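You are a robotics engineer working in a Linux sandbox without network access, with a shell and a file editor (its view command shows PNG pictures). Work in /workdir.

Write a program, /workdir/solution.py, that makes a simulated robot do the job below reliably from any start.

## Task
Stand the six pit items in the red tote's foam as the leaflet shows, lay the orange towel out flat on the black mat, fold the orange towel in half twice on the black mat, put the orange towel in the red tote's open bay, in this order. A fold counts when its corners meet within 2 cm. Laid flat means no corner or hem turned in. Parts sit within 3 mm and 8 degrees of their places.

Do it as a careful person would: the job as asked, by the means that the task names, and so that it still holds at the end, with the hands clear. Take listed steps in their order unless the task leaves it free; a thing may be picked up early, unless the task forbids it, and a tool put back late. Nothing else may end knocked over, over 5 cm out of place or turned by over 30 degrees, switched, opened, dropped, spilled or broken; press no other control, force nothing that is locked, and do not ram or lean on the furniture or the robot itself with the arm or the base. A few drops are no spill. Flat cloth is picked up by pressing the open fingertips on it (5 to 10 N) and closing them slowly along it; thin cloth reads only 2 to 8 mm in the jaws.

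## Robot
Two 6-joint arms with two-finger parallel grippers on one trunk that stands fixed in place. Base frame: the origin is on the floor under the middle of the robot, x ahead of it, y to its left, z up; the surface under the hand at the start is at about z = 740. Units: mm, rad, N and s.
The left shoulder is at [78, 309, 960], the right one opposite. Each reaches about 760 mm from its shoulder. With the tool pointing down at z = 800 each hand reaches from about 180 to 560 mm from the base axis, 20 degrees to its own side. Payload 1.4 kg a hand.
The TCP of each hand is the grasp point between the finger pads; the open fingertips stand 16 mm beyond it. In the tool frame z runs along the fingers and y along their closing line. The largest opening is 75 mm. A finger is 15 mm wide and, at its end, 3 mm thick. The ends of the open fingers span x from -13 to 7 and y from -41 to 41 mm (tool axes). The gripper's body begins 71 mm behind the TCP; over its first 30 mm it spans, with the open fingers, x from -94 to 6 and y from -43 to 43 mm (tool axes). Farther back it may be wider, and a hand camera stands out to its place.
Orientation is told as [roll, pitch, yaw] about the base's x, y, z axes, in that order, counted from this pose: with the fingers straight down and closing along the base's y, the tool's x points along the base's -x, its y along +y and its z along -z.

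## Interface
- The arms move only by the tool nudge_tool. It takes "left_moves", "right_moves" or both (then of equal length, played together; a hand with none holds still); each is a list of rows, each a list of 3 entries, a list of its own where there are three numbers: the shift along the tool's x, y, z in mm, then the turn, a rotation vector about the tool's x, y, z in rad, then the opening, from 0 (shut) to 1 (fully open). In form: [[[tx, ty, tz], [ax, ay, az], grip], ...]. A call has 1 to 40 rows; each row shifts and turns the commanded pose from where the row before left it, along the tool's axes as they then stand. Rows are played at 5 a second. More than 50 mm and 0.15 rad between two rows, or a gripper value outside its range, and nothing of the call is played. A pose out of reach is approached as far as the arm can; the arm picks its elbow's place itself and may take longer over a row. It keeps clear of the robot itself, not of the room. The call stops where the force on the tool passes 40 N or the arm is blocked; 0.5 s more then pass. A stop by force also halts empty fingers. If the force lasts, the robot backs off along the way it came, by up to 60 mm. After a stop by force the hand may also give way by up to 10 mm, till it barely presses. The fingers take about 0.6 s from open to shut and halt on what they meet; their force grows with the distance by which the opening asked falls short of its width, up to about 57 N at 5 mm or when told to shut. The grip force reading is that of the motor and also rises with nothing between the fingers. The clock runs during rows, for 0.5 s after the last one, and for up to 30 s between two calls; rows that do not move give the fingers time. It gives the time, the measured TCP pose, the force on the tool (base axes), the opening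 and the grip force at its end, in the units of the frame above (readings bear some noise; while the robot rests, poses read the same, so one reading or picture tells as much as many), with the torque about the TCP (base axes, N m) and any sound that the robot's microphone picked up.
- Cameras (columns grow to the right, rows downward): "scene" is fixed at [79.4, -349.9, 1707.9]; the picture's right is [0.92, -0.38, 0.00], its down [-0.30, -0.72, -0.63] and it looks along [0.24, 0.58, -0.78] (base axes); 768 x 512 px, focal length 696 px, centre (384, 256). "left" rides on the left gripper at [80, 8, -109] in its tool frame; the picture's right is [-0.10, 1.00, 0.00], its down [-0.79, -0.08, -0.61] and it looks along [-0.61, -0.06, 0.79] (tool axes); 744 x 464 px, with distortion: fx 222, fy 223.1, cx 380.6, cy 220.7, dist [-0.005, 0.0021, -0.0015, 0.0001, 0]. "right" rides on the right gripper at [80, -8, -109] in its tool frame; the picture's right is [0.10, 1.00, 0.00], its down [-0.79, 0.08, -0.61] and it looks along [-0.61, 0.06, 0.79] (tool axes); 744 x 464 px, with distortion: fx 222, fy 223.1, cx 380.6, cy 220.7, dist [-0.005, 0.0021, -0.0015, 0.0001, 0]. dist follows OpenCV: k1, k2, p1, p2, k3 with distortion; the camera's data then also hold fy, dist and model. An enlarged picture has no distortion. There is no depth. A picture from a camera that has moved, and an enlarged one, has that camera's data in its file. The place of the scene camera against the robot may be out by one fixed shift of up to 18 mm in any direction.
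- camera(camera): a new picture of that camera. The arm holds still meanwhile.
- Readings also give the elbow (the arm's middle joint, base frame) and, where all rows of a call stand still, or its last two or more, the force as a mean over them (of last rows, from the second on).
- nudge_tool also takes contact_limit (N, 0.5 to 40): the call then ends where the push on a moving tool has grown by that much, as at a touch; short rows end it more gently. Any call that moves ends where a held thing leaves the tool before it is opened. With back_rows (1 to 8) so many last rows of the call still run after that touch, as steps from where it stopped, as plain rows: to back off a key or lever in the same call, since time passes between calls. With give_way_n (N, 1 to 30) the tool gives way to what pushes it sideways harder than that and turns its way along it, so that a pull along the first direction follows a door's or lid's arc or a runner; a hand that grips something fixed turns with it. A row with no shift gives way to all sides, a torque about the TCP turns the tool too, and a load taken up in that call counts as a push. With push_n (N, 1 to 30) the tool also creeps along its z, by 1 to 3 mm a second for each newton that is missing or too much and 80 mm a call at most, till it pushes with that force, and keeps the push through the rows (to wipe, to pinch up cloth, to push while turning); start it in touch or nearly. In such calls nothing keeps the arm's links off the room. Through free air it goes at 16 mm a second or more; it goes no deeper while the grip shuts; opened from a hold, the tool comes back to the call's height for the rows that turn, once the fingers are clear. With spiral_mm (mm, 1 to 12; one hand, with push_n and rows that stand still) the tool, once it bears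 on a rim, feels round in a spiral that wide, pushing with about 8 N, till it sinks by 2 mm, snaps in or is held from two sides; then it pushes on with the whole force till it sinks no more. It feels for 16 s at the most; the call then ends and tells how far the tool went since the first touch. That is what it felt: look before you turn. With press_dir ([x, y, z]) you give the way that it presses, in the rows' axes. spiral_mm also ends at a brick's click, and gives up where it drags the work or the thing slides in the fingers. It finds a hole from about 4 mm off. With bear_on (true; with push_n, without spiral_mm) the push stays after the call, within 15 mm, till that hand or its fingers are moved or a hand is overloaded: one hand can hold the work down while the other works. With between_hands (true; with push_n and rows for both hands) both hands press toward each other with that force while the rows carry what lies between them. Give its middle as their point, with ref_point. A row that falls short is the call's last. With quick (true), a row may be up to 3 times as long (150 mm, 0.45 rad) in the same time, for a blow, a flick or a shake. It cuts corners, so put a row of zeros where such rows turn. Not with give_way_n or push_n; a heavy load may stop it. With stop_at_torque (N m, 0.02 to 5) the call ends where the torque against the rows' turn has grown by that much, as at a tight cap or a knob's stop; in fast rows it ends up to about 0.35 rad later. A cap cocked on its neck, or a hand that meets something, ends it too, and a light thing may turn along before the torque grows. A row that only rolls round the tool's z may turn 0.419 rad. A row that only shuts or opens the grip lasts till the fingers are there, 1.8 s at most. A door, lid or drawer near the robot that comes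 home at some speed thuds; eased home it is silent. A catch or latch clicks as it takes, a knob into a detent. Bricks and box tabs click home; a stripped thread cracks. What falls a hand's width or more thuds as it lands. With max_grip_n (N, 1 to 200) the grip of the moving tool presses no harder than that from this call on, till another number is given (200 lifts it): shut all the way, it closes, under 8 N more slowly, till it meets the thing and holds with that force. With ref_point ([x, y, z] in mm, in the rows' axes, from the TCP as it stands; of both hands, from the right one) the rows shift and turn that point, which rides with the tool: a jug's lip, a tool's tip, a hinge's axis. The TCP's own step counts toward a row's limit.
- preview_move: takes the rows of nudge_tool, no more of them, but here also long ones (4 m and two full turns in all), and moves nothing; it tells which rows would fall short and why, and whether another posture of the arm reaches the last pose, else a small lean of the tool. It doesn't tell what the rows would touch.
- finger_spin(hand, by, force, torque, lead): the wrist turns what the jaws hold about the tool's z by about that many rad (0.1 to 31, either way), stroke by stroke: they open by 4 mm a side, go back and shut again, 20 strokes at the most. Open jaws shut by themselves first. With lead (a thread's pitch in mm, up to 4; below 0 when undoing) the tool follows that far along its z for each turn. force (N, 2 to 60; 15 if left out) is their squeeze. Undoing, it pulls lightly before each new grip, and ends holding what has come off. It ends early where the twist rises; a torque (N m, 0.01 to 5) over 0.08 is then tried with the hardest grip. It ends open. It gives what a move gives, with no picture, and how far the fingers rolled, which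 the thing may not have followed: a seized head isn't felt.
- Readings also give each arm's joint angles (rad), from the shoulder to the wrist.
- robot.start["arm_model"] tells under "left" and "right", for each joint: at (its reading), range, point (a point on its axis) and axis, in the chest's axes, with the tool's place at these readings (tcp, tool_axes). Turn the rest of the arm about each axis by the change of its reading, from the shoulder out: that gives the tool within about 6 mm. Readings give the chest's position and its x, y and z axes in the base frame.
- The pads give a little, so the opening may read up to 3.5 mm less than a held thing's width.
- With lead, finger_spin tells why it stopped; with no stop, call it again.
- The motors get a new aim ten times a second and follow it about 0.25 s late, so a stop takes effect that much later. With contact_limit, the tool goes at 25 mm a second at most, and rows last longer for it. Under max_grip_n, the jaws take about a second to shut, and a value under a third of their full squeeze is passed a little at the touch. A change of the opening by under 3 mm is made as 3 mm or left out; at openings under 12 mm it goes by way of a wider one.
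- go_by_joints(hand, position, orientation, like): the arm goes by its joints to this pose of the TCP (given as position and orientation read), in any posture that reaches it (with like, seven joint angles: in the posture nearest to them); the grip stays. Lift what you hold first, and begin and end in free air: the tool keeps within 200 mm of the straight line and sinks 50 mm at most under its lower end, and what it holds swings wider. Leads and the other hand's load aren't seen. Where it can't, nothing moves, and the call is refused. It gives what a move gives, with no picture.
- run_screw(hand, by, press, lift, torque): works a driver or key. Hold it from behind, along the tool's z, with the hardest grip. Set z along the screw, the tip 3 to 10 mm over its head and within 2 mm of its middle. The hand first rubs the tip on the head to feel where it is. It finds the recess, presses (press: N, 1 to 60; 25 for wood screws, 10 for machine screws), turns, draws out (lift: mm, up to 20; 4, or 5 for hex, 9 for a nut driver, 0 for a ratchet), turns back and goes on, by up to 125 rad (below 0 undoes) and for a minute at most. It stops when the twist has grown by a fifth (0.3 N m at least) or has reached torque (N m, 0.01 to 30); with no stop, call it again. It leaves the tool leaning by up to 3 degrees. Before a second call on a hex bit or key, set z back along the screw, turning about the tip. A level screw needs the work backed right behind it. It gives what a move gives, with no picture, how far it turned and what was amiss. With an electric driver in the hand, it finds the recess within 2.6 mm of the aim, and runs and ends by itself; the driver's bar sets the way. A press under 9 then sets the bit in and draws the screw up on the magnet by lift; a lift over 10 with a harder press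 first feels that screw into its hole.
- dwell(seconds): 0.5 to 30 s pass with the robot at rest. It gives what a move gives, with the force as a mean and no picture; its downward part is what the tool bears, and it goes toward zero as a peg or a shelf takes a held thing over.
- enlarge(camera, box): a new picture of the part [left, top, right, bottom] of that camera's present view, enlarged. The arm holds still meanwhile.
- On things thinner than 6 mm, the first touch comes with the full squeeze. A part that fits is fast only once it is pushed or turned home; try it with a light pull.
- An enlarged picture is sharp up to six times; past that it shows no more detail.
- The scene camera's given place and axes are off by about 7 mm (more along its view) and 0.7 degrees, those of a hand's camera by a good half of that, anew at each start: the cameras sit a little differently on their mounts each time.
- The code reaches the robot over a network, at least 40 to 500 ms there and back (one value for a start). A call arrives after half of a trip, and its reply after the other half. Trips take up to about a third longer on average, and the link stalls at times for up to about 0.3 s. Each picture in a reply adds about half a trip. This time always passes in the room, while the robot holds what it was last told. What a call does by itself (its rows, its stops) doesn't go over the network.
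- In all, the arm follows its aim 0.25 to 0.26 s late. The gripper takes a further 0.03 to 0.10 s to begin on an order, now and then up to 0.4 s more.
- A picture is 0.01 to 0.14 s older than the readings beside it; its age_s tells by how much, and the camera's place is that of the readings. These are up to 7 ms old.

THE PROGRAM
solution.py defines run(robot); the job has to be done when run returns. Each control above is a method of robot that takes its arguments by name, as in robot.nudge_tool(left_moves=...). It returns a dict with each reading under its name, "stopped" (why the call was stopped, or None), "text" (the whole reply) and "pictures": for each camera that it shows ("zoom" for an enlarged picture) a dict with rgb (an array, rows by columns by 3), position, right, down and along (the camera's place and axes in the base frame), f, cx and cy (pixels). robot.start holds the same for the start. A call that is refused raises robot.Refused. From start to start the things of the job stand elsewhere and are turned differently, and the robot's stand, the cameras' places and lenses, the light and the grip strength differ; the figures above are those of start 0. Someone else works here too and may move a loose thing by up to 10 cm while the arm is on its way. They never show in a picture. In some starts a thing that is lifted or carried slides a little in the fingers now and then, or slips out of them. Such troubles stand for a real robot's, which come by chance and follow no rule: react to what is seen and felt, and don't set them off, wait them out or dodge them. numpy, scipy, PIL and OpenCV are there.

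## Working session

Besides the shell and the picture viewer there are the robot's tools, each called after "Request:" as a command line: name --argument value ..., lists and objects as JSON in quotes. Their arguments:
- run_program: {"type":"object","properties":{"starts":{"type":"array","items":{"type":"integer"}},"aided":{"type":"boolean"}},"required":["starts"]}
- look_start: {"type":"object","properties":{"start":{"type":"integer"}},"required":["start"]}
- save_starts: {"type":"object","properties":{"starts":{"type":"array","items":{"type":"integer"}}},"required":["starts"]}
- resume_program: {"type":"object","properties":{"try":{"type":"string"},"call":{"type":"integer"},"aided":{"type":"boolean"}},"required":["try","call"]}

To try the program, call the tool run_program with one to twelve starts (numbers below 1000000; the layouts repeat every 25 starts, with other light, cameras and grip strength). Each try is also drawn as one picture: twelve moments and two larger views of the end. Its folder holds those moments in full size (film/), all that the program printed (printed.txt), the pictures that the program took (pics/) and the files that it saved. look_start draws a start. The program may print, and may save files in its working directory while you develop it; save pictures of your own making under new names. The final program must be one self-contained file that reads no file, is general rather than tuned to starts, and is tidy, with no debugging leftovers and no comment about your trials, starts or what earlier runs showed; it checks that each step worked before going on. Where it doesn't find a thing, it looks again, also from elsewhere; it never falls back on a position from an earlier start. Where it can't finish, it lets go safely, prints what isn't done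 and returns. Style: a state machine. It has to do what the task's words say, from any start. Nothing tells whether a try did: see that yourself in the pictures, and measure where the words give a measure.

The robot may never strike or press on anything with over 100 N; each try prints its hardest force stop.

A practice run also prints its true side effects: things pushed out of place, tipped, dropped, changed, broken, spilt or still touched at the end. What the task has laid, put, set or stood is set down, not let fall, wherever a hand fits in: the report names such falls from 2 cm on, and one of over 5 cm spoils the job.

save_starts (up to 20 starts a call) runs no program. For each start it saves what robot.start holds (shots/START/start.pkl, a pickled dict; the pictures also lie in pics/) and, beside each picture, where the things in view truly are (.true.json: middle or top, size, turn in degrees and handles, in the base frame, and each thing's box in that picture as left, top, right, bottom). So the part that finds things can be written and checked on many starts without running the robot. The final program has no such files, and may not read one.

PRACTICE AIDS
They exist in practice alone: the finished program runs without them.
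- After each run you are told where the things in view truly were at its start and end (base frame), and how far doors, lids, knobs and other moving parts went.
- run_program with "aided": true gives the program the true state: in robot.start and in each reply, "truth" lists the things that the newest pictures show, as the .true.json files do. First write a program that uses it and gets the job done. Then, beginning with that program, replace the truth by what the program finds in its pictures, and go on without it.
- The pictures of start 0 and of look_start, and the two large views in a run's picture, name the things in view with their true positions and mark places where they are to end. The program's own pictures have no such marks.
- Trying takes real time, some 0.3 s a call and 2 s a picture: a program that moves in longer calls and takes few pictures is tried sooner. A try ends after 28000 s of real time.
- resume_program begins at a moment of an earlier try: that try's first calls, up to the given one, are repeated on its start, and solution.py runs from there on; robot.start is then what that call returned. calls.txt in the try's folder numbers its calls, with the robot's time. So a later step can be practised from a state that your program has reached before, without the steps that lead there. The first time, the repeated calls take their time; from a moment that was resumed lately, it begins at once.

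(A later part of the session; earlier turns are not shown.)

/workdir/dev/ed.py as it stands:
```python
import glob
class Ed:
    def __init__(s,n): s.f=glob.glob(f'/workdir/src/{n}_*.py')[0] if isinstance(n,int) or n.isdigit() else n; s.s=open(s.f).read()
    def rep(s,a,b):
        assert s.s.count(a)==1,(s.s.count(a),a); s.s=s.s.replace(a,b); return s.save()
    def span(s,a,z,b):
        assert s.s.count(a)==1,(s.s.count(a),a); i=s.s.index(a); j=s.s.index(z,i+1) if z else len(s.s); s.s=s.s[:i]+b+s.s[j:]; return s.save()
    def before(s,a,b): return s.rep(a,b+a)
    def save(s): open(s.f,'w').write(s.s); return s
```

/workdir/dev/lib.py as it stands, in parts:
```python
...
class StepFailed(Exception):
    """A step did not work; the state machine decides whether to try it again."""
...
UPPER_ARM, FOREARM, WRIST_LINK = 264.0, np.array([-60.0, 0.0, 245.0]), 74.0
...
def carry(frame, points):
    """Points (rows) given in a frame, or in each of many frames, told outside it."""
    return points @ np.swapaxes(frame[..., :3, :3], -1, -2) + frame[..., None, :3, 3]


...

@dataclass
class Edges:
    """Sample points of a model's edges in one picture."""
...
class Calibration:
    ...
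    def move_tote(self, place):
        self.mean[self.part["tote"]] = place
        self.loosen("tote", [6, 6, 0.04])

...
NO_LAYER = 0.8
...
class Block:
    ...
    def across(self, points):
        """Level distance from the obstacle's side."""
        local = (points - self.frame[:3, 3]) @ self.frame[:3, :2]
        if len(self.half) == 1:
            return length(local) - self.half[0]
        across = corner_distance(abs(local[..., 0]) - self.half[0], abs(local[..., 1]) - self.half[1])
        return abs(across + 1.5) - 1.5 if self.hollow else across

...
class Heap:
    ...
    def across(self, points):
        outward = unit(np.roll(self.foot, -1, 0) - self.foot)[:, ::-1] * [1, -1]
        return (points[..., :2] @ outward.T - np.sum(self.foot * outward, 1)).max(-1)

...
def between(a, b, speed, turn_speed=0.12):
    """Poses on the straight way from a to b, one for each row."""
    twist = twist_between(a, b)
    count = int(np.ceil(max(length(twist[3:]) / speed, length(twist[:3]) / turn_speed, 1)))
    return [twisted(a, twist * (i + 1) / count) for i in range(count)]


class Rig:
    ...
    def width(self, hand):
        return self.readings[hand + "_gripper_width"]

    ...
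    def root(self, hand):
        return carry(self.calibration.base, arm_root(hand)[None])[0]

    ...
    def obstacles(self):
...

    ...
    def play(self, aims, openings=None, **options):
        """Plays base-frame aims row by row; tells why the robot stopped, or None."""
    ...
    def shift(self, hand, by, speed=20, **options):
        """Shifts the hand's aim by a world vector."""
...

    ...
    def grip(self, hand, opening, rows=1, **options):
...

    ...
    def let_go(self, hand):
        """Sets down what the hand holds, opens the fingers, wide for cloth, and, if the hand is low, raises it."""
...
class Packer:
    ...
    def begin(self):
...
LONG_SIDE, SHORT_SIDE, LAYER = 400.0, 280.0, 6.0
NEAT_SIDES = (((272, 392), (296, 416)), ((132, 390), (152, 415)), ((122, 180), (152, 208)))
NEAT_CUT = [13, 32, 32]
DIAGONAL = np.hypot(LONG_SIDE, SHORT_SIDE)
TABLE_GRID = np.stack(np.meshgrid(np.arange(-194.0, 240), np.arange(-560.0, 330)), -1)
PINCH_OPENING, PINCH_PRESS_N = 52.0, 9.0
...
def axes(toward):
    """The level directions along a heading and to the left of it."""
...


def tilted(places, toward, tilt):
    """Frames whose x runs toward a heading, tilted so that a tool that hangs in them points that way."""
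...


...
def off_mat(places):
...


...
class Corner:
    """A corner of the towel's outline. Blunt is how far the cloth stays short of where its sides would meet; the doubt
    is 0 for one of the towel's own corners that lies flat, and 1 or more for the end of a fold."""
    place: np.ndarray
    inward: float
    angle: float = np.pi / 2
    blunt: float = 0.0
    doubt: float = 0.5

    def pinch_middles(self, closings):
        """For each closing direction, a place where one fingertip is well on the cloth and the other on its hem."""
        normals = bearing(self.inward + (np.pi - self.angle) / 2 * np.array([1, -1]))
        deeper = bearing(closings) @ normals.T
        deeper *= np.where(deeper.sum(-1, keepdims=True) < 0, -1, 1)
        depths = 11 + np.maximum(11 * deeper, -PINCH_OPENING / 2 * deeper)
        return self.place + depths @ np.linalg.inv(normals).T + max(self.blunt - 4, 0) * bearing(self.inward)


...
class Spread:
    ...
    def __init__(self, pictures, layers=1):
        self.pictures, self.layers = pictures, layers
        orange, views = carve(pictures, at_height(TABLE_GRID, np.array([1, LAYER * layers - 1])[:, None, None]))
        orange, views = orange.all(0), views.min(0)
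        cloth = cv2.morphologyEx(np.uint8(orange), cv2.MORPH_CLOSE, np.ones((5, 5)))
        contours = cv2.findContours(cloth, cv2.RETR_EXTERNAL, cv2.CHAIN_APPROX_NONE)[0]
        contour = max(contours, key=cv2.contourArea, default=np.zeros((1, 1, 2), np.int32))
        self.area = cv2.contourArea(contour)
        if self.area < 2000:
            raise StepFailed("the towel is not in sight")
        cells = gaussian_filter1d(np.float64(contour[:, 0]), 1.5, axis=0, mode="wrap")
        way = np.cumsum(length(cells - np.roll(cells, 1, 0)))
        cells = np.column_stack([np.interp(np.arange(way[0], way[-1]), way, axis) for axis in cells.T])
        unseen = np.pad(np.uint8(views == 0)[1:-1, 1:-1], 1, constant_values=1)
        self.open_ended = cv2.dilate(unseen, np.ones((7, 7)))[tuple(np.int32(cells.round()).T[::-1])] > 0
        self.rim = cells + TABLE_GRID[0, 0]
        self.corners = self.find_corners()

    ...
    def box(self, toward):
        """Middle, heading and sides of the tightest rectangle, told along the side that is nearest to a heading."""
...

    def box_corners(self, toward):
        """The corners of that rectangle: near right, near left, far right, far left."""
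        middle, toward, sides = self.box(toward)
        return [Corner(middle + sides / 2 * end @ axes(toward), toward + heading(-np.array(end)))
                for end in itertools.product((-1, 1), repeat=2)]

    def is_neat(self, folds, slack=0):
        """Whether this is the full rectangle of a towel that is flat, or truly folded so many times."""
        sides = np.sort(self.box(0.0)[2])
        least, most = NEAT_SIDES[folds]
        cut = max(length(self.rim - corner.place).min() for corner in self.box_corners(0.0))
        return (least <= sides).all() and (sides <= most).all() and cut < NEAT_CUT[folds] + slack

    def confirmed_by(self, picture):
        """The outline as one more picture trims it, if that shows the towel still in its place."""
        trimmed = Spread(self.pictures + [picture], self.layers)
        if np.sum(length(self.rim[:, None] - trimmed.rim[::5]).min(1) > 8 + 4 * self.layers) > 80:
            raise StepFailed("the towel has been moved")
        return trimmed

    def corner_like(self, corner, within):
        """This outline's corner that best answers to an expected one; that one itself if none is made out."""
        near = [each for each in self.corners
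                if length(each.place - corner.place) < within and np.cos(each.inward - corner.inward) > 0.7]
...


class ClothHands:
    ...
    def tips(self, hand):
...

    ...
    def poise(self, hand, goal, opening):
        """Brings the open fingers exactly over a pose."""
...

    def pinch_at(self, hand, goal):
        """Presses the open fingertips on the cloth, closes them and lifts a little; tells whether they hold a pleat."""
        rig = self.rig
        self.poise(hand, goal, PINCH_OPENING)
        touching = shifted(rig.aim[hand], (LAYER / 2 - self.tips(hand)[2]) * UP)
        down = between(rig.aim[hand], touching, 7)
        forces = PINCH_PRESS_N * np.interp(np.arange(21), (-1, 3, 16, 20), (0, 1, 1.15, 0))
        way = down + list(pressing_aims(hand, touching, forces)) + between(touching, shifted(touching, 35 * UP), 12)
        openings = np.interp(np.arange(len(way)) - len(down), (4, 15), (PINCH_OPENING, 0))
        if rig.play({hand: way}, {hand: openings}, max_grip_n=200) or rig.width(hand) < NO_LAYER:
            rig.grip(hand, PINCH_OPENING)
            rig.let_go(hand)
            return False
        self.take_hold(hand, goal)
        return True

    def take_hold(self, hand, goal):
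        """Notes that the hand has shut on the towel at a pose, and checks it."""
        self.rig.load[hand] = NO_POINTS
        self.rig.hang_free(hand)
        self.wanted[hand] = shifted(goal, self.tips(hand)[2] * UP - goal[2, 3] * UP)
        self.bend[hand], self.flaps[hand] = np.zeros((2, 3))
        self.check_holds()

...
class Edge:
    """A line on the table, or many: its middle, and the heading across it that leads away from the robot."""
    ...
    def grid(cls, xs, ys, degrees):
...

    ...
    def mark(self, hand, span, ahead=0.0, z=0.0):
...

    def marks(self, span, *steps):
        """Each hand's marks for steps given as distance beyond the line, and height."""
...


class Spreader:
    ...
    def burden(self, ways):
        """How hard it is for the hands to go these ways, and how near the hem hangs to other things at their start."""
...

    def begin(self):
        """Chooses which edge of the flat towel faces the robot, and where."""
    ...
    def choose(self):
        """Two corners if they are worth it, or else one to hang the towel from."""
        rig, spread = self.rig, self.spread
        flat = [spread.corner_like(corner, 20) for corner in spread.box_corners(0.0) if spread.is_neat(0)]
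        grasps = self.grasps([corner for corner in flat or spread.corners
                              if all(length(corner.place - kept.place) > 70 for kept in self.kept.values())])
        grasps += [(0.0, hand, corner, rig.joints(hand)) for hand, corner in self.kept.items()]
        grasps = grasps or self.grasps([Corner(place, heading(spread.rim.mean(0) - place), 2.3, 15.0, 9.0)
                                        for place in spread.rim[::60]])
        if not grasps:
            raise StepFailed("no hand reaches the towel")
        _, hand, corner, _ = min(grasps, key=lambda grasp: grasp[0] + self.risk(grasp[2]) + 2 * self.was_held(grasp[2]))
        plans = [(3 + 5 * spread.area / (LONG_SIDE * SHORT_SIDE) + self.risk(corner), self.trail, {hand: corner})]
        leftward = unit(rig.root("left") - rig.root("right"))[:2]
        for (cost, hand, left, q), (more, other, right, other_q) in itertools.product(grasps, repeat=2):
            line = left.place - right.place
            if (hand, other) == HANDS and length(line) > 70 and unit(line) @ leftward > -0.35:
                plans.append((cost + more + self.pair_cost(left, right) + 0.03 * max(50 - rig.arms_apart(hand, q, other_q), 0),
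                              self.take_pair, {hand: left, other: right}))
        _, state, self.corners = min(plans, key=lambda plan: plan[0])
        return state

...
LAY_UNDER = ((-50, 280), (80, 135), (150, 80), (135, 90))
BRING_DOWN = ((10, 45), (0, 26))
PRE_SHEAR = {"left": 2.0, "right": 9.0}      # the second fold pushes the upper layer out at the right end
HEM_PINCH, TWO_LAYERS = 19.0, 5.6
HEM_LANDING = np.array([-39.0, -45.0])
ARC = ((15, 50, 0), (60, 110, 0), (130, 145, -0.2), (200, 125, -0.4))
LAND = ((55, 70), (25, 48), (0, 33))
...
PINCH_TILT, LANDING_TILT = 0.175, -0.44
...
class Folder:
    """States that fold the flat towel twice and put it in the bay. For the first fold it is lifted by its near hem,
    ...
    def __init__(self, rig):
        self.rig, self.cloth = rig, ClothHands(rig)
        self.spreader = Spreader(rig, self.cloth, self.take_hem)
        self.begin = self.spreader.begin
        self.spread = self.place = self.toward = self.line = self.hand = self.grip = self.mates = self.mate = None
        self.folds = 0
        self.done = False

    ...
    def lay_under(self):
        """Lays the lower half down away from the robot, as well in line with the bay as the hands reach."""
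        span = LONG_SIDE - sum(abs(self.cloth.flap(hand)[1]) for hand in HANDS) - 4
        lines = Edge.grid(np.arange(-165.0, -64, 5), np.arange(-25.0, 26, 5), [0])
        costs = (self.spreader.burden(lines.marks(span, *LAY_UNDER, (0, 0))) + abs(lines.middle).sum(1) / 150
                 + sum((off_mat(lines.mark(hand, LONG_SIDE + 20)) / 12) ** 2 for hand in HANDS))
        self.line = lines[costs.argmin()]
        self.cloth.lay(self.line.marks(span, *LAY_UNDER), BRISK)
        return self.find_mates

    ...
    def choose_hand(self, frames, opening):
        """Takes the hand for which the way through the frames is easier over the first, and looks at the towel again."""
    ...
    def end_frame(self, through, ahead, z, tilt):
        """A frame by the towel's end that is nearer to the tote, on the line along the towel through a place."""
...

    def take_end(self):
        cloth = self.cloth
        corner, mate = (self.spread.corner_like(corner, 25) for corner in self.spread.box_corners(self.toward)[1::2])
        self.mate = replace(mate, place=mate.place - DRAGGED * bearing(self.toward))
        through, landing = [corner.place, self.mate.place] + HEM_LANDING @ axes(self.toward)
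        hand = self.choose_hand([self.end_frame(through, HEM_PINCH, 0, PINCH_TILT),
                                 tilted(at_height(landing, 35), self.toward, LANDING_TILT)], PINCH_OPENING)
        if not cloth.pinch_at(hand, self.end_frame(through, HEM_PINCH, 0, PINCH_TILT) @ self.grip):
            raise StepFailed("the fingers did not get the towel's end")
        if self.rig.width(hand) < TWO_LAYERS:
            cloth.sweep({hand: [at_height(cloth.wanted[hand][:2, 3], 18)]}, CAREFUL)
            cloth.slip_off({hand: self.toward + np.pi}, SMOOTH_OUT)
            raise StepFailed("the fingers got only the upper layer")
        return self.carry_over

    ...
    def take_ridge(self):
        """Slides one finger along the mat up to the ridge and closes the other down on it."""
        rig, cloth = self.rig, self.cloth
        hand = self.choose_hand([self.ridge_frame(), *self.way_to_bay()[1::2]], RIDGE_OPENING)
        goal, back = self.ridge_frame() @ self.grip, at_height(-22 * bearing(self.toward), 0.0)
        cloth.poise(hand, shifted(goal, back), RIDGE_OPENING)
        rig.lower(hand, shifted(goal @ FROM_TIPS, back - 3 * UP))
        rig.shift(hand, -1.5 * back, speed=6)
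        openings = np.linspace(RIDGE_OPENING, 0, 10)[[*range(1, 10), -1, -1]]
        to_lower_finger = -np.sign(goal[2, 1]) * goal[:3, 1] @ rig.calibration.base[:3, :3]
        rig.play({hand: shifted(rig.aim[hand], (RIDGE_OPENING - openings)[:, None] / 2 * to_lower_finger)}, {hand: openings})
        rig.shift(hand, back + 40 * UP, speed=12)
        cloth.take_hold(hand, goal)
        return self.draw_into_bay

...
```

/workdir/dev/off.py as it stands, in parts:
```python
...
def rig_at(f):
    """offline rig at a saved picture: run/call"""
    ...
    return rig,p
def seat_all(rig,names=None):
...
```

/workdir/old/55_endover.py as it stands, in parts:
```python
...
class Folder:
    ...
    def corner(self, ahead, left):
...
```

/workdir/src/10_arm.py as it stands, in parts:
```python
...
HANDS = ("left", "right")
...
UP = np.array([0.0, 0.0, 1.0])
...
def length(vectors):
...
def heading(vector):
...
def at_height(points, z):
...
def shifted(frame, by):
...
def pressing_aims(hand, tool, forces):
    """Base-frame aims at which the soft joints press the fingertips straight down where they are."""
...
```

```bash
cd /workdir; grep -n "def arm_balls" -A14 src/10_arm.py; grep -n "HAND_BALLS" -A3 src/10_arm.py | head -20; grep -h "left the tool" runs/081_*/log.txt runs/081_*/printed.txt | head -8; cat dev/ttrace.py; cat dev/full.py; cat dev/t_lay.py
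```

```text
174:def arm_balls(hand, q):
175-    """Base-frame points and radii that stand for the arm from its shoulder to its wrist."""
176-    frames = link_frames(hand, q)
177-    share = np.linspace(0, 1, 6)[:, None]
178-    points = np.concatenate([carry(frames[1], share * [0, 0, UPPER_ARM]),
179-                             carry(frames[2], share * [0, 0, FOREARM[2]] + [FOREARM[0], 0, 0]),
180-                             carry(frames[3], np.array([(-45.0, 0, 30), (-60.0, 0, WRIST_LINK)]))], -2)
181-    return points, np.full(points.shape[-2], 45.0)
159:HAND_BALLS = np.array([(-44, 0, -125, 36), (-44, 0, -170, 40), (88, 0, -120, 20), (50, 0, -140, 12),
160-                       (15, 0, -140, 12)], float)
161-
162-
--
171:    return np.vstack([points, HAND_BALLS[:, :3]]), np.r_[np.clip(-points[:, 2] / 14, 0, 5), HAND_BALLS[:, 3] + 5]
172-
173-
174-def arm_balls(hand, q):
  [73] nudge_tool lx3 p[485.6, 378.2, 783.0] F[-1.4, -0.7, 0.9] w19.6 g53.8 max_grip_n=35 t=100.7 real=0.9 stopped in row 3 (left hand): the held thing left the tool; the commanded pose is now the measured one ['stopped in row 3 (left hand): the held thing left the tool; the commanded pose is now the measured one']
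  [102] nudge_tool lx3 p[327.9, 293.6, 787.7] F[0.3, 0.9, 0.0] w25.0 g14.4 max_grip_n=35 t=142.4 real=0.8 stopped in row 3 (left hand): the held thing left the tool; the commanded pose is now the measured one ['stopped in row 3 (left hand): the held thing left the tool; the commanded pose is now the measured one']
  [316] nudge_tool lx27 p[298.6, 191.0, 761.5] F[0.5, -0.6, 2.2] w37.9 g0.2 max_grip_n=200 t=488.2 real=5.9 stopped in row 11 (left hand): the held thing left the tool; the commanded pose is now the measured one ['stopped in row 11 (left hand): the held thing left the tool; the commanded pose is now the measured one']
  [335] nudge_tool lx27 p[297.7, 187.3, 761.7] F[1.0, -1.0, 1.9] w28.6 g0.4 max_grip_n=200 t=525.3 real=13.3 stopped in row 13 (left hand): the held thing left the tool; the commanded pose is now the measured one ['stopped in row 13 (left hand): the held thing left the tool; the commanded pose is now the measured one']
  [39] nudge_tool rx3 p[431.2, -250.5, 783.5] F[-2.2, -0.6, 1.7] w30.6 g48.8 max_grip_n=35 t=54.6 real=1.0 stopped in row 3 (right hand): the held thing left the tool; the commanded pose is now the measured one ['stopped in row 3 (right hand): the held thing left the tool; the commanded pose is now the measured one']
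  [244] nudge_tool rx3 p[468.3, -194.7, 783.9] F[0.5, 1.2, -0.1] w30.6 g47.7 max_grip_n=35 t=357.5 real=1.2 stopped in row 3 (right hand): the held thing left the tool; the commanded pose is now the measured one ['stopped in row 3 (right hand): the held thing left the tool; the commanded pose is now the measured one']
  [842] nudge_tool rx27 p[341.6, -126.2, 762.7] F[1.8, 0.9, -0.1] w9.9 g1.0 max_grip_n=200 t=1481.8 real=8.0 stopped in row 17 (right hand): the held thing left the tool; the commanded pose is now the measured one ['stopped in row 17 (right hand): the held thing left the tool; the commanded pose is now the measured one']
  [850] nudge_tool rx28 p[343.8, -121.8, 762.2] F[0.3, -1.4, 1.2] w12.2 g0.8 max_grip_n=200 t=1495.7 real=8.1 stopped in row 17 (right hand): the held thing left the tool; the commanded pose is now the measured one ['stopped in row 17 (right hand): the held thing left the tool; the commanded pose is now the measured one']
LIMIT=2700; VERB=0
def tw(tag=''):
    r=wtruth('orange towel')
    if r is None: return
    c,o=r; dbg('TOWEL',tag,c.astype(int).tolist(),o); return c
def film(rig,tag='',cam='scene'):
    if 'orange towel' not in SPY.truth: return
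    p=rig.look(cam); return tw(tag)
def _wrapc(cls,n,after=None,before=None):
    f=getattr(cls,n)
    def g(self,*a,**k):
        if before: before(self,*a,**k)
        r=f(self,*a,**k)
        if after: after(self,r,*a,**k)
        return r
    setattr(cls,n,g)
def _cs(c):
    r=wtruth('orange towel'); return f'({c.place[0]:.0f},{c.place[1]:.0f} {c.doubt:.1f}{"T" if r and length(r[0][:,:2]-c.place).min()<11 else ""})'
_wrapc(Spread,'__init__',lambda s,r,*a,**k:VERB and (dbg('  SPREAD area %.2f open %d'%(s.area/112000,s.open_ended.sum()),*map(_cs,s.corners)),tw()))
_wrapc(ClothHands,'take_hold',before=lambda s,h,T:dbg('  PINCH',h,T[:2,3].round(),'closing',np.degrees(heading(T[:3,1])).round(),'lean',np.degrees(np.arcsin(-T[2,0])).round(),'width',s.rig.width(h),'tips',s.tips(h).round(),'true',*_near(T[:2,3])))
_wrapc(ClothHands,'stretch',lambda s,r,*a,**k:(dbg('  SPAN',r),film(s.rig,'stretched')))
def gap(tag):
    if 'orange towel' not in SPY.truth: return
    c=wtruth('orange towel')[0]; c=c[np.lexsort((c[:,2],(c[:,1]-c[:,1].min())//200))]; g=max(length(a[:2]-b[:2]) for a in c for b in c)
    dbg('   GAP',tag,*([int(g),(c[1:]-c[0]).astype(int).tolist()] if g<150 else ['pairs',(c[1::2]-c[::2]).astype(int).tolist()]),'at',c[0])
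_wrapc(ClothHands,'steer',lambda s,r,ways,*a,**k:(VERB or max(length(r[h][:3,3]-s.tips(h)) for h in ways)>25) and dbg('  steered',*[f'{h[0]} {r[h][:3,3].round()} {s.tips(h).round()} bend {np.degrees(length(s.bend[h].ravel())):.0f} w{s.rig.width(h)}' for h in ways]))
_wrapc(ClothHands,'survey',lambda s,r,*a,**k:(dbg('  BOX %.2f'%(r.area/112000),*[np.round(x) for x in r.box(np.pi/2)[::2]],*map(_cs,r.corners)),tw(),gap('survey') if len(a)>1 else 0))
def _near(p):
    r=wtruth('orange towel')
    return [] if r is None else [(c-at_height(p,0.)).round().astype(int).tolist() for c in r[0] if length(c[:2]-p)<110]
_wrapc(Spread,'corner_like',lambda s,r,c,*a:dbg('  corner' if r is not c else '  UNSEEN corner',r.place.round(),'true-seen',*_near(r.place)))
_wrapc(Spread,'is_neat',lambda s,r,f,*a:dbg('  NEAT',f,r,'cut',[int(length(s.rim-c.place).min()) for c in s.box_corners(0.)]))
_wrapc(ClothHands,'lay',lambda s,r,ways,*a:dbg('  LAY',*[f'{h[0]} {w[0].round()} {w[-1].round()} at {s.tips(h).round()}' for h,w in ways.items()]))
def _rs(machine,patience):
    state=machine.begin
    while state is not None and patience>0 and time.time()-SPY.t0<LIMIT:
        it=getattr(machine,'item',None)
        dbg('STATE',state.__name__,it.name if it else '',wtruth(it.name) if it else '','call',SPY.n,'real %.0f'%(time.time()-SPY.t0))
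        try: state=state()
        except StepFailed as failure:
            print(f"Setback: {failure}."); state,patience=machine.recover,patience-1
run_states=_rs
def _trace(cls):
    for n,f in list(vars(cls).items()):
        if n in('begin','choose','search','hover','pick','carry_over','insert','set_down','release','draw_tote_out','finish','slide_tote_back','recover','put_aside'):
            def g(self,f=f,n=n):
                it=getattr(self,'item',None); dbg('STATE',n,it.name if it else '',wtruth(it.name) if it else ''); return f(self)
            setattr(cls,n,g)
_plan=Packer.plan
def _plan2(self,*a):
    t=time.time(); tr=_plan(self,*a); T=tr.start@tr.grasp; E=tr.end@tr.grasp
    dbg('PLAN',self.item.name,tr.hand,'lean',np.degrees(np.arcsin(-T[2,0])),np.degrees(np.arcsin(-E[2,0])),'w',tr.width,tr.into_pocket,tr.start[:3,3],tr.start[2,:3],'->',tr.end[:3,3],tr.end[2,:3],time.time()-t); return tr
Packer.plan=_plan2
_fi=fit_item
def fit_item(p,it,F,cov):
    G,fit=_fi(p,it,F,cov)
    who=sys._getframe(1).f_code.co_name
    if who not in('find_item','match') or who=='match' and cov[0,0]<0.001: dbg('    ',who,it.name,fit.matched,fit.share,np.degrees(fit.change[:3]),fit.change[3:],'mid',carry(G,np.array([[0,0,it.height/2]]))[0],'tilt',np.degrees(np.arccos(min(1,G[2,2]))),wtruth(it.name))
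    return G,fit
_fd=find_item
def find_item(p,it,tote,tipped=False,expected=None):
    c,F=_fd(p,it,tote,tipped,expected)
    if tipped: dbg('     find',it.name,c,*(() if F is None else (carry(F,np.array([[0,0,it.height/2]]))[0],F[2,:3])),wtruth(it.name))
    return c,F
_run=run
@harness
def run(robot):
    _run(robot)
from off import *
for f in ('074_start28/270','074_start25/217','074_start43/267','074_start31/444','074_start38/289','074_start45/79'):
    rig,p=rig_at(f); rig.calibration.move_tote([0,-385,0]); seat_all(rig); F=Folder(rig); S=F.spreader; C=F.cloth; S.begin(); print(f,rig.root('left')[:2].round(),S.edge,S.width)
    S.lay_down=lambda ways,keepers=():print('    ',*[f'{h[0]} {w[0].round()} {w[-1].round()} d{length((w-rig.root(h))[:,:2]).max():.0f}' for h,w in ways.items()],keepers,'jostle',C.jostle(ways).max().round(1),'%.1fs'%(time.time()-t))
    S.corners={h:Corner(np.zeros(2),0,1.6,0,0) for h in HANDS}
    for S.held,span,S.turned_back in ((SHORT_SIDE,205,True),(LONG_SIDE,330,True),(LONG_SIDE,330,False),(DIAGONAL,420,True)):
        C.span=lambda:span; t=time.time(); print(span,end=''); S.draw_out()
    C.span=lambda:S.width-70; print('out',end=''); S.lay_out()
    rig.rest=C.pinch=lambda *a:0
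    for h in HANDS: S.corners={h:0}; t=time.time(); print('trl',end=''); S.trail()
```

```bash
cd /workdir/dev; grep -n "def pressing_aims" -A14 ../src/10_arm.py; cat > e_.py <<'EOF'
from ed import Ed
e=Ed(45)
e.rep("NEAT_CUT = [13, 32, 32]\n","NEAT_CUT, NEAT_SHARE = (17, 32, 32), (0.945, 0.4, 0.18)\n")
e.span("    def box_corners(self, toward):","    def confirmed_by",'''    def box_corners(self, toward):
        """The corners of that rectangle: near right, near left, far right, far left."""
        middle, toward, sides = self.box(toward)
        ends = np.array(list(itertools.product((-1, 1), repeat=2)))
        return [Corner(place, toward + heading(-end), blunt=length(self.rim - place).min())
                for end, place in zip(ends, middle + sides / 2 * ends @ axes(toward))]

    def is_neat(self, folds, slack=0):
        """Whether this is the full rectangle of a towel that is flat, or truly folded so many times."""
        sides = np.sort(self.box(0.0)[2])
        least, most = NEAT_SIDES[folds]
        return ((least <= sides + slack).all() and (sides <= most).all() and self.share > NEAT_SHARE[folds] - slack / 300
                and max(corner.blunt for corner in self.box_corners(0.0)) < NEAT_CUT[folds] + slack)

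    def handles(self):
        """The corners to choose from. An outline that nearly fills its rectangle has one at each corner of that."""
        framed = [self.corner_like(corner, 25) for corner in self.box_corners(0.0)]
        if self.is_neat(0, slack=8):
            return [replace(corner, doubt=min(corner.doubt, 0.5)) for corner in framed]
        full = self.area > 0.88 * self.box(0.0)[2].prod()
        return self.corners + [corner for corner in framed if full and corner.blunt < 30 and corner not in self.corners]

''')
e.rep("@dataclass\nclass Corner:","@dataclass(eq=False)\nclass Corner:").rep("    doubt: float = 0.5\n","    doubt: float = 1.0\n")
e.rep('''        self.area = cv2.contourArea(contour)
''','''        self.area = cv2.contourArea(contour)
        self.share = self.area / (LONG_SIDE * SHORT_SIDE)
''')
e.span("    def pinch_at(self","    def take_hold",'''    def pinch_at(self, hand, goal):
        """Presses the open fingertips on the cloth, closes them and lifts a little; tells whether they hold a pleat.
        Cloth that slides under a fingertip may end the call as a thing that has left the tool; then it goes on."""
        rig = self.rig
        self.poise(hand, goal, PINCH_OPENING)
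        touching = shifted(rig.aim[hand], (LAYER / 2 - self.tips(hand)[2]) * UP)
        forces = PINCH_PRESS_N * np.interp(np.arange(21), (-1, 3, 16, 20), (0, 1, 1.15, 0))
        way = [touching, *pressing_aims(hand, touching, forces), *between(touching, shifted(touching, 35 * UP), 12)]
        openings, row = np.interp(np.arange(len(way)), (5, 16), (PINCH_OPENING, 0)), 0
        for _ in range(3):
            lead = between(rig.aim[hand], way[row], 7)[:-1]
            stopped = rig.play({hand: lead + way[row:]}, {hand: np.pad(openings[row:], (len(lead), 0), "edge")}, max_grip_n=200)
            if not stopped or "left the tool" not in stopped:
                break
            row = np.argmax(openings <= max(rig.width(hand), 0))
        if stopped or rig.width(hand) < NO_LAYER:
            rig.grip(hand, PINCH_OPENING)
            rig.let_go(hand)
            return False
        self.take_hold(hand, goal)
        return True

''')
e=Ed(50)
e.rep('''        flat = [spread.corner_like(corner, 20) for corner in spread.box_corners(0.0) if spread.is_neat(0)]
        grasps = self.grasps([corner for corner in flat or spread.corners
''','''        grasps = self.grasps([corner for corner in spread.handles()
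''').rep("5 * spread.area / (LONG_SIDE * SHORT_SIDE)","5 * spread.share")
e=Ed(55)
e.rep("BRING_DOWN = ((10, 45), (0, 26))","BRING_DOWN = ((13, 45), (3, 26))").rep('{"left": 2.0, "right": 9.0}','{"left": 5.0, "right": 12.0}')
e.rep("HEM_PINCH, TWO_LAYERS = 19.0, 5.6\nHEM_LANDING = np.array([-39.0, -45.0])\n","TWO_LAYERS = 5.6\nHEM_PINCH, HEM_LANDING = np.array([(19.0, -45.0), (-37.0, -47.0)])      # from a corner, along and across the towel\n")
e.span("        through, landing = [corner.place","        if self.rig.width(hand) < TWO_LAYERS",'''        through, landing = [corner.place, self.mate.place] + [HEM_PINCH, HEM_LANDING] @ axes(self.toward)
        hand = self.choose_hand([self.end_frame(through, HEM_PINCH[0], 0, PINCH_TILT),
                                 tilted(at_height(landing, 35), self.toward, LANDING_TILT)], PINCH_OPENING)
        if not cloth.pinch_at(hand, self.end_frame(through, HEM_PINCH[0], 0, PINCH_TILT) @ self.grip):
            raise StepFailed("the fingers did not get the towel's end")
''')
e.rep("rig.shift(hand, -1.5 * back, speed=6)","rig.shift(hand, -1.5 * back, speed=5, contact_limit=20)")
e.span("        lines = Edge.grid(np.arange(-165.0","        self.line = ",'''        lines = Edge.grid(np.arange(-165.0, -34, 5), np.arange(-25.0, 26, 5), [0])
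        ends = np.array([lines.mark(hand, LONG_SIDE + 20) for hand in HANDS])
        cramped = np.maximum(170 - self.rig.obstacles()["trunk"].across(ends).min(0), 0)
        costs = (self.spreader.burden(lines.marks(span, *LAY_UNDER, (0, 0))) + abs(lines.middle - [-80, 0]).sum(1) / 150
                 + np.sum((off_mat(ends) / 12) ** 2, 0) + (cramped / 50) ** 2)
''')
EOF
python3 e_.py; python3 build.py; cat > t_lay2.py <<'EOF'
from off import *
for f in ('074_start28/270','074_start25/217','074_start43/267','074_start31/444','074_start38/289','074_start45/79','081_start90/401'):
    try: rig,p=rig_at(f)
    except Exception as e: print(f,e); continue
    rig.calibration.move_tote([0,-385,0]); seat_all(rig); F=Folder(rig); S=F.spreader; C=F.cloth; S.begin()
    C.flap=lambda h:np.array([0,30.]); C.lay=lambda ways,*a:print(f,rig.root('left')[:2].round(),F.line,*[f'{h[0]} d{length((w-rig.root(h))[:,:2]).max():.0f}' for h,w in ways.items()])
    F.lay_under()
EOF
python3 t_lay2.py 2>&1 | grep -v check_seat; grep -n "would meet" ../runs/081_start95/log.txt ../runs/081_start95/printed.txt | cut -c1-400
```

```text
137:def pressing_aims(hand, tool, forces):
138-    """Base-frame aims at which the soft joints press the fingertips straight down where they are."""
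139-    q = solve_joints(hand, tool)[0]
140-    heights = carry(link_frames(hand, q + 1e-3 * np.eye(7, 6))[6], FINGERTIP * UP[None])[:, 0, 2]
141-    return link_frames(hand, q - np.outer(forces, heights[:6] - heights[6]) / JOINT_STIFFNESS)[6]
142-
143-
144-def shoulder_gap(hand, tool):
145-    """The room between the hand's camera and its own shoulder, for base-frame tool poses."""
146-    return length((carry(tool, np.array([[88.0, 0, -120]]))[..., 0, :] - arm_root(hand))[..., :2]) - 62
147-
148-
149-def camera_mount(hand):
150-    s = SIDE[hand]
151-    return pose([80.1, 7.8 * s, -109.4], turn_about(2, np.pi / 2 + 0.0974 * s) @ turn_about(0, -0.6589))
074_start28/270 [-366.  139.] Edge(middle=array([-80.,   0.]), away=np.float64(0.0)) l d437 r d532
074_start25/217 [-330. -108.] Edge(middle=array([-55., -20.]), away=np.float64(0.0)) l d496 r d672
074_start43/267 [-463.  136.] Edge(middle=array([-80.,   0.]), away=np.float64(0.0)) l d534 r d611
074_start31/444 [-552. -153.] Edge(middle=array([-85.,   0.]), away=np.float64(0.0)) l d695 r d451
074_start38/289 [-656.  -52.] Edge(middle=array([-145.,   15.]), away=np.float64(0.0)) l d702 r d403
074_start45/79 [-700.   97.] Edge(middle=array([-140.,   25.]), away=np.float64(0.0)) l d717 r d342
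081_start90/401 [-328.   91.] Edge(middle=array([-45.,   0.]), away=np.float64(0.0)) l d440 r d546
../runs/081_start95/log.txt:1247:  [605] nudge_tool lx5 p[321.2, -261.3, 1088.3] F[0.6, -2.3, 0.9] w3.4 g51.1 rx5 p[402.0, -445.9, 1110.1] F[-0.9, 0.0, -1.3] w4.2 g51.2 quick=True t=1014.4 real=2.6  ['right hand out of reach, approached as far as the arm can: row 2 (row 2: the arm would meet the other arm; short by 47.0 mm and 0.105 rad)']
../runs/081_start95/log.txt:1567:  [776] nudge_tool lx5 p[292.2, -252.8, 1148.6] F[-1.6, 7.4, -5.1] w3.7 g51.0 rx5 p[394.2, -420.0, 1128.0] F[-0.6, 0.5, -1.2] w3.8 g50.8 quick=True t=1353.6 real=1.8  ['right hand out of reach, approached as far as the arm can: row 1 (row 1: the arm would meet the other arm; short by 5.0 mm and 0.017 rad)']
```

```bash
cd /workdir/dev; cat > e_.py <<'EOF'
from ed import Ed
Ed(30).span("        points = np.concatenate([carry(frames[6], balls[:, :3])","    def arms_apart",'''        joints = [carry(frames[0], -np.outer((0, 60), UP)), carry(frames[1], UPPER_ARM * UP[None])]
        points = np.concatenate([carry(frames[6], balls[:, :3]), *joints, arm], -2)
        return carry(self.calibration.base, points), np.r_[balls[:, 3], 65, 65, 80, radii]

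''')
EOF
python3 t_lay.py 2>&1 | grep -v check_seat | tail -16 > /tmp/before.txt; python3 e_.py; python3 build.py; python3 t_lay.py 2>&1 | grep -v check_seat | tail -16 > /tmp/after.txt; cat /tmp/before.txt; echo; cat /tmp/after.txt; sed -n 1240,1250p ../runs/081_start95/log.txt | cut -c1-250
```

```text
074_start38/289 [-656.  -52.] Edge(middle=array([ -25., -230.]), away=np.float64(1.5707963267948966)) 280.0
205     l [ -82. -285.  395.] [-82. 105.  25.] d619 r [ 112. -285.  395.] [113. 105.  25.] d678 () jostle 0.2 0.8s
330     l [-279.   94.  275.] [-19. 164.  25.] d673 r [-197. -215.  275.] [  64. -145.   25.] d446 ('right',) jostle 0.0 0.8s
330     l [-297.   49.  320.] [-24. 206.  25.] d683 r [-137. -229.  320.] [136. -71.  25.] d549 ('right',) jostle 0.0 0.8s
420     l [-292.  -62.  245.] [-123.  107.   25.] d557 r [  -2. -352.  245.] [ 167. -183.   25.] d498 ('left',) jostle 0.0 1.1s
out     l [-126.  205.  385.] [-126. -210.   22.] d590 r [ 76. 205. 385.] [  76. -210.   22.] d750 () jostle 0.3 1.1s
trl     l [-139.  237.  470.] [  -6. -172.   25.] d662 () jostle 0.0 1.0s
trl     r [-160.  145.  470.] [ 128. -175.   25.] d627 () jostle 0.0 0.7s
074_start45/79 [-700.   97.] Edge(middle=array([  -5., -200.]), away=np.float64(1.5707963267948966)) 280.0
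205     l [-140. -153.  395.] [-39. 224.  25.] d674 r [  49. -203.  395.] [150. 174.  25.] d659 () jostle 0.0 0.6s
330     l [-145. -135.  275.] [-145.  135.   25.] d602 r [ 175. -135.  275.] [175. 135.  25.] d648 ('left',) jostle 0.0 0.8s
330     l [-145. -150.  320.] [-145.  165.   25.] d608 r [ 175. -150.  320.] [175. 165.  25.] d670 ('left',) jostle 0.0 0.8s
420     l [-292.  -62.  245.] [-123.  107.   25.] d578 r [  -2. -352.  245.] [ 167. -183.   25.] d468 ('left',) jostle 0.0 0.8s
out     l [-106.  235.  385.] [-106. -180.   22.] d656 r [ 96. 235. 385.] [  96. -180.   22.] d676 () jostle 0.1 0.8s
trl     l [-126.  260.  470.] [ -81. -168.   25.] d673 () jostle 0.0 1.2s
trl     r [-160.  145.  470.] [ 128. -175.   25.] d487 () jostle 0.0 0.7s

074_start38/289 [-656.  -52.] Edge(middle=array([ -25., -230.]), away=np.float64(1.5707963267948966)) 280.0
205     l [-140. -228.  395.] [-39. 149.  25.] d650 r [  49. -278.  395.] [150.  99.  25.] d692 () jostle 0.0 0.7s
330     l [-279.   94.  275.] [-19. 164.  25.] d673 r [-197. -215.  275.] [  64. -145.   25.] d446 ('right',) jostle 0.0 0.9s
330     l [-145. -270.  320.] [-145.   45.   25.] d556 r [ 175. -270.  320.] [175.  45.  25.] d663 ('left',) jostle 0.0 0.9s
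420     l [-292.  -62.  245.] [-123.  107.   25.] d557 r [  -2. -352.  245.] [ 167. -183.   25.] d498 ('left',) jostle 0.0 1.1s
out     l [-126.  205.  385.] [-126. -210.   22.] d590 r [ 76. 205. 385.] [  76. -210.   22.] d750 () jostle 0.3 1.1s
trl     l [-139.  237.  470.] [  -6. -172.   25.] d662 () jostle 0.0 1.0s
trl     r [-160.  145.  470.] [ 128. -175.   25.] d627 () jostle 0.0 0.8s
074_start45/79 [-700.   97.] Edge(middle=array([  -5., -200.]), away=np.float64(1.5707963267948966)) 280.0
205     l [-140. -138.  395.] [-39. 239.  25.] d676 r [  49. -188.  395.] [150. 189.  25.] d671 () jostle 1.1 0.7s
330     l [-145. -105.  275.] [-145.  165.   25.] d591 r [ 175. -105.  275.] [175. 165.  25.] d670 ('left',) jostle 0.5 0.9s
330     l [-145. -150.  320.] [-145.  165.   25.] d608 r [ 175. -150.  320.] [175. 165.  25.] d670 ('left',) jostle 0.6 0.9s
420     l [-292.  -62.  245.] [-123.  107.   25.] d578 r [  -2. -352.  245.] [ 167. -183.   25.] d468 ('left',) jostle 0.0 0.9s
out     l [-106.  235.  385.] [-106. -180.   22.] d656 r [ 96. 235. 385.] [  96. -180.   22.] d676 () jostle 0.1 0.9s
trl     l [-126.  260.  470.] [ -81. -168.   25.] d673 () jostle 0.0 1.4s
trl     r [-160.  145.  470.] [ 128. -175.   25.] d487 () jostle 0.0 0.8s
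  SPAN 218.49
  [602] camera camera=scene t=None real=1.9  
     fix scene 98 0.99 d [-0. -0.  0.] [-0.1 -0.1 -0. ] sd [1.1 1.6 2.1] tote [  22.84 -408.87    0.02]
TOWEL stretched [[-115, 68, 395], [-62, 60, 44], [72, -164, 105], [29, -84, 401]] 0.16
STATE draw_out   call 602 real 1895
  [603] nudge_tool lx15 p[272.8, -283.2, 1159.7] F[-3.0, 7.1, -6.0] w3.5 g51.0 rx15 p[372.2, -459.5, 1145.9] F[0.9, 2.1, 2.0] w4.2 g51.4 quick=False t=1011.6 real=10.8  
  [604] dwell seconds=1.0 t=1013.2 real=3.1  
  [605] nudge_tool lx5 p[321.2, -261.3, 1088.3] F[0.6, -2.3, 0.9] w3.4 g51.1 rx5 p[402.0, -445.9, 1110.1] F[-0.9, 0.0, -1.3] w4.2 g51.2 quick=True t=1014.4 real=2.6  ['right hand out of reach, approached as far as the arm can: row 2 (row 2: the arm w
Setback: the left arm fell short (out of reach).
STATE recover   call 605 real 1913
  PINCH left [-111. -106.] closing 165.0 lean 20.0 width 3.4 tips [-111. -106.  326.] true [4, -4, 318] [42, -26, 3]
```

```bash
cd /workdir/dev; sed -i 's/^LIMIT=2700/LIMIT=2900/' ttrace.py; python3 build.py ttrace.py full.py
```

```text
(no output)
```

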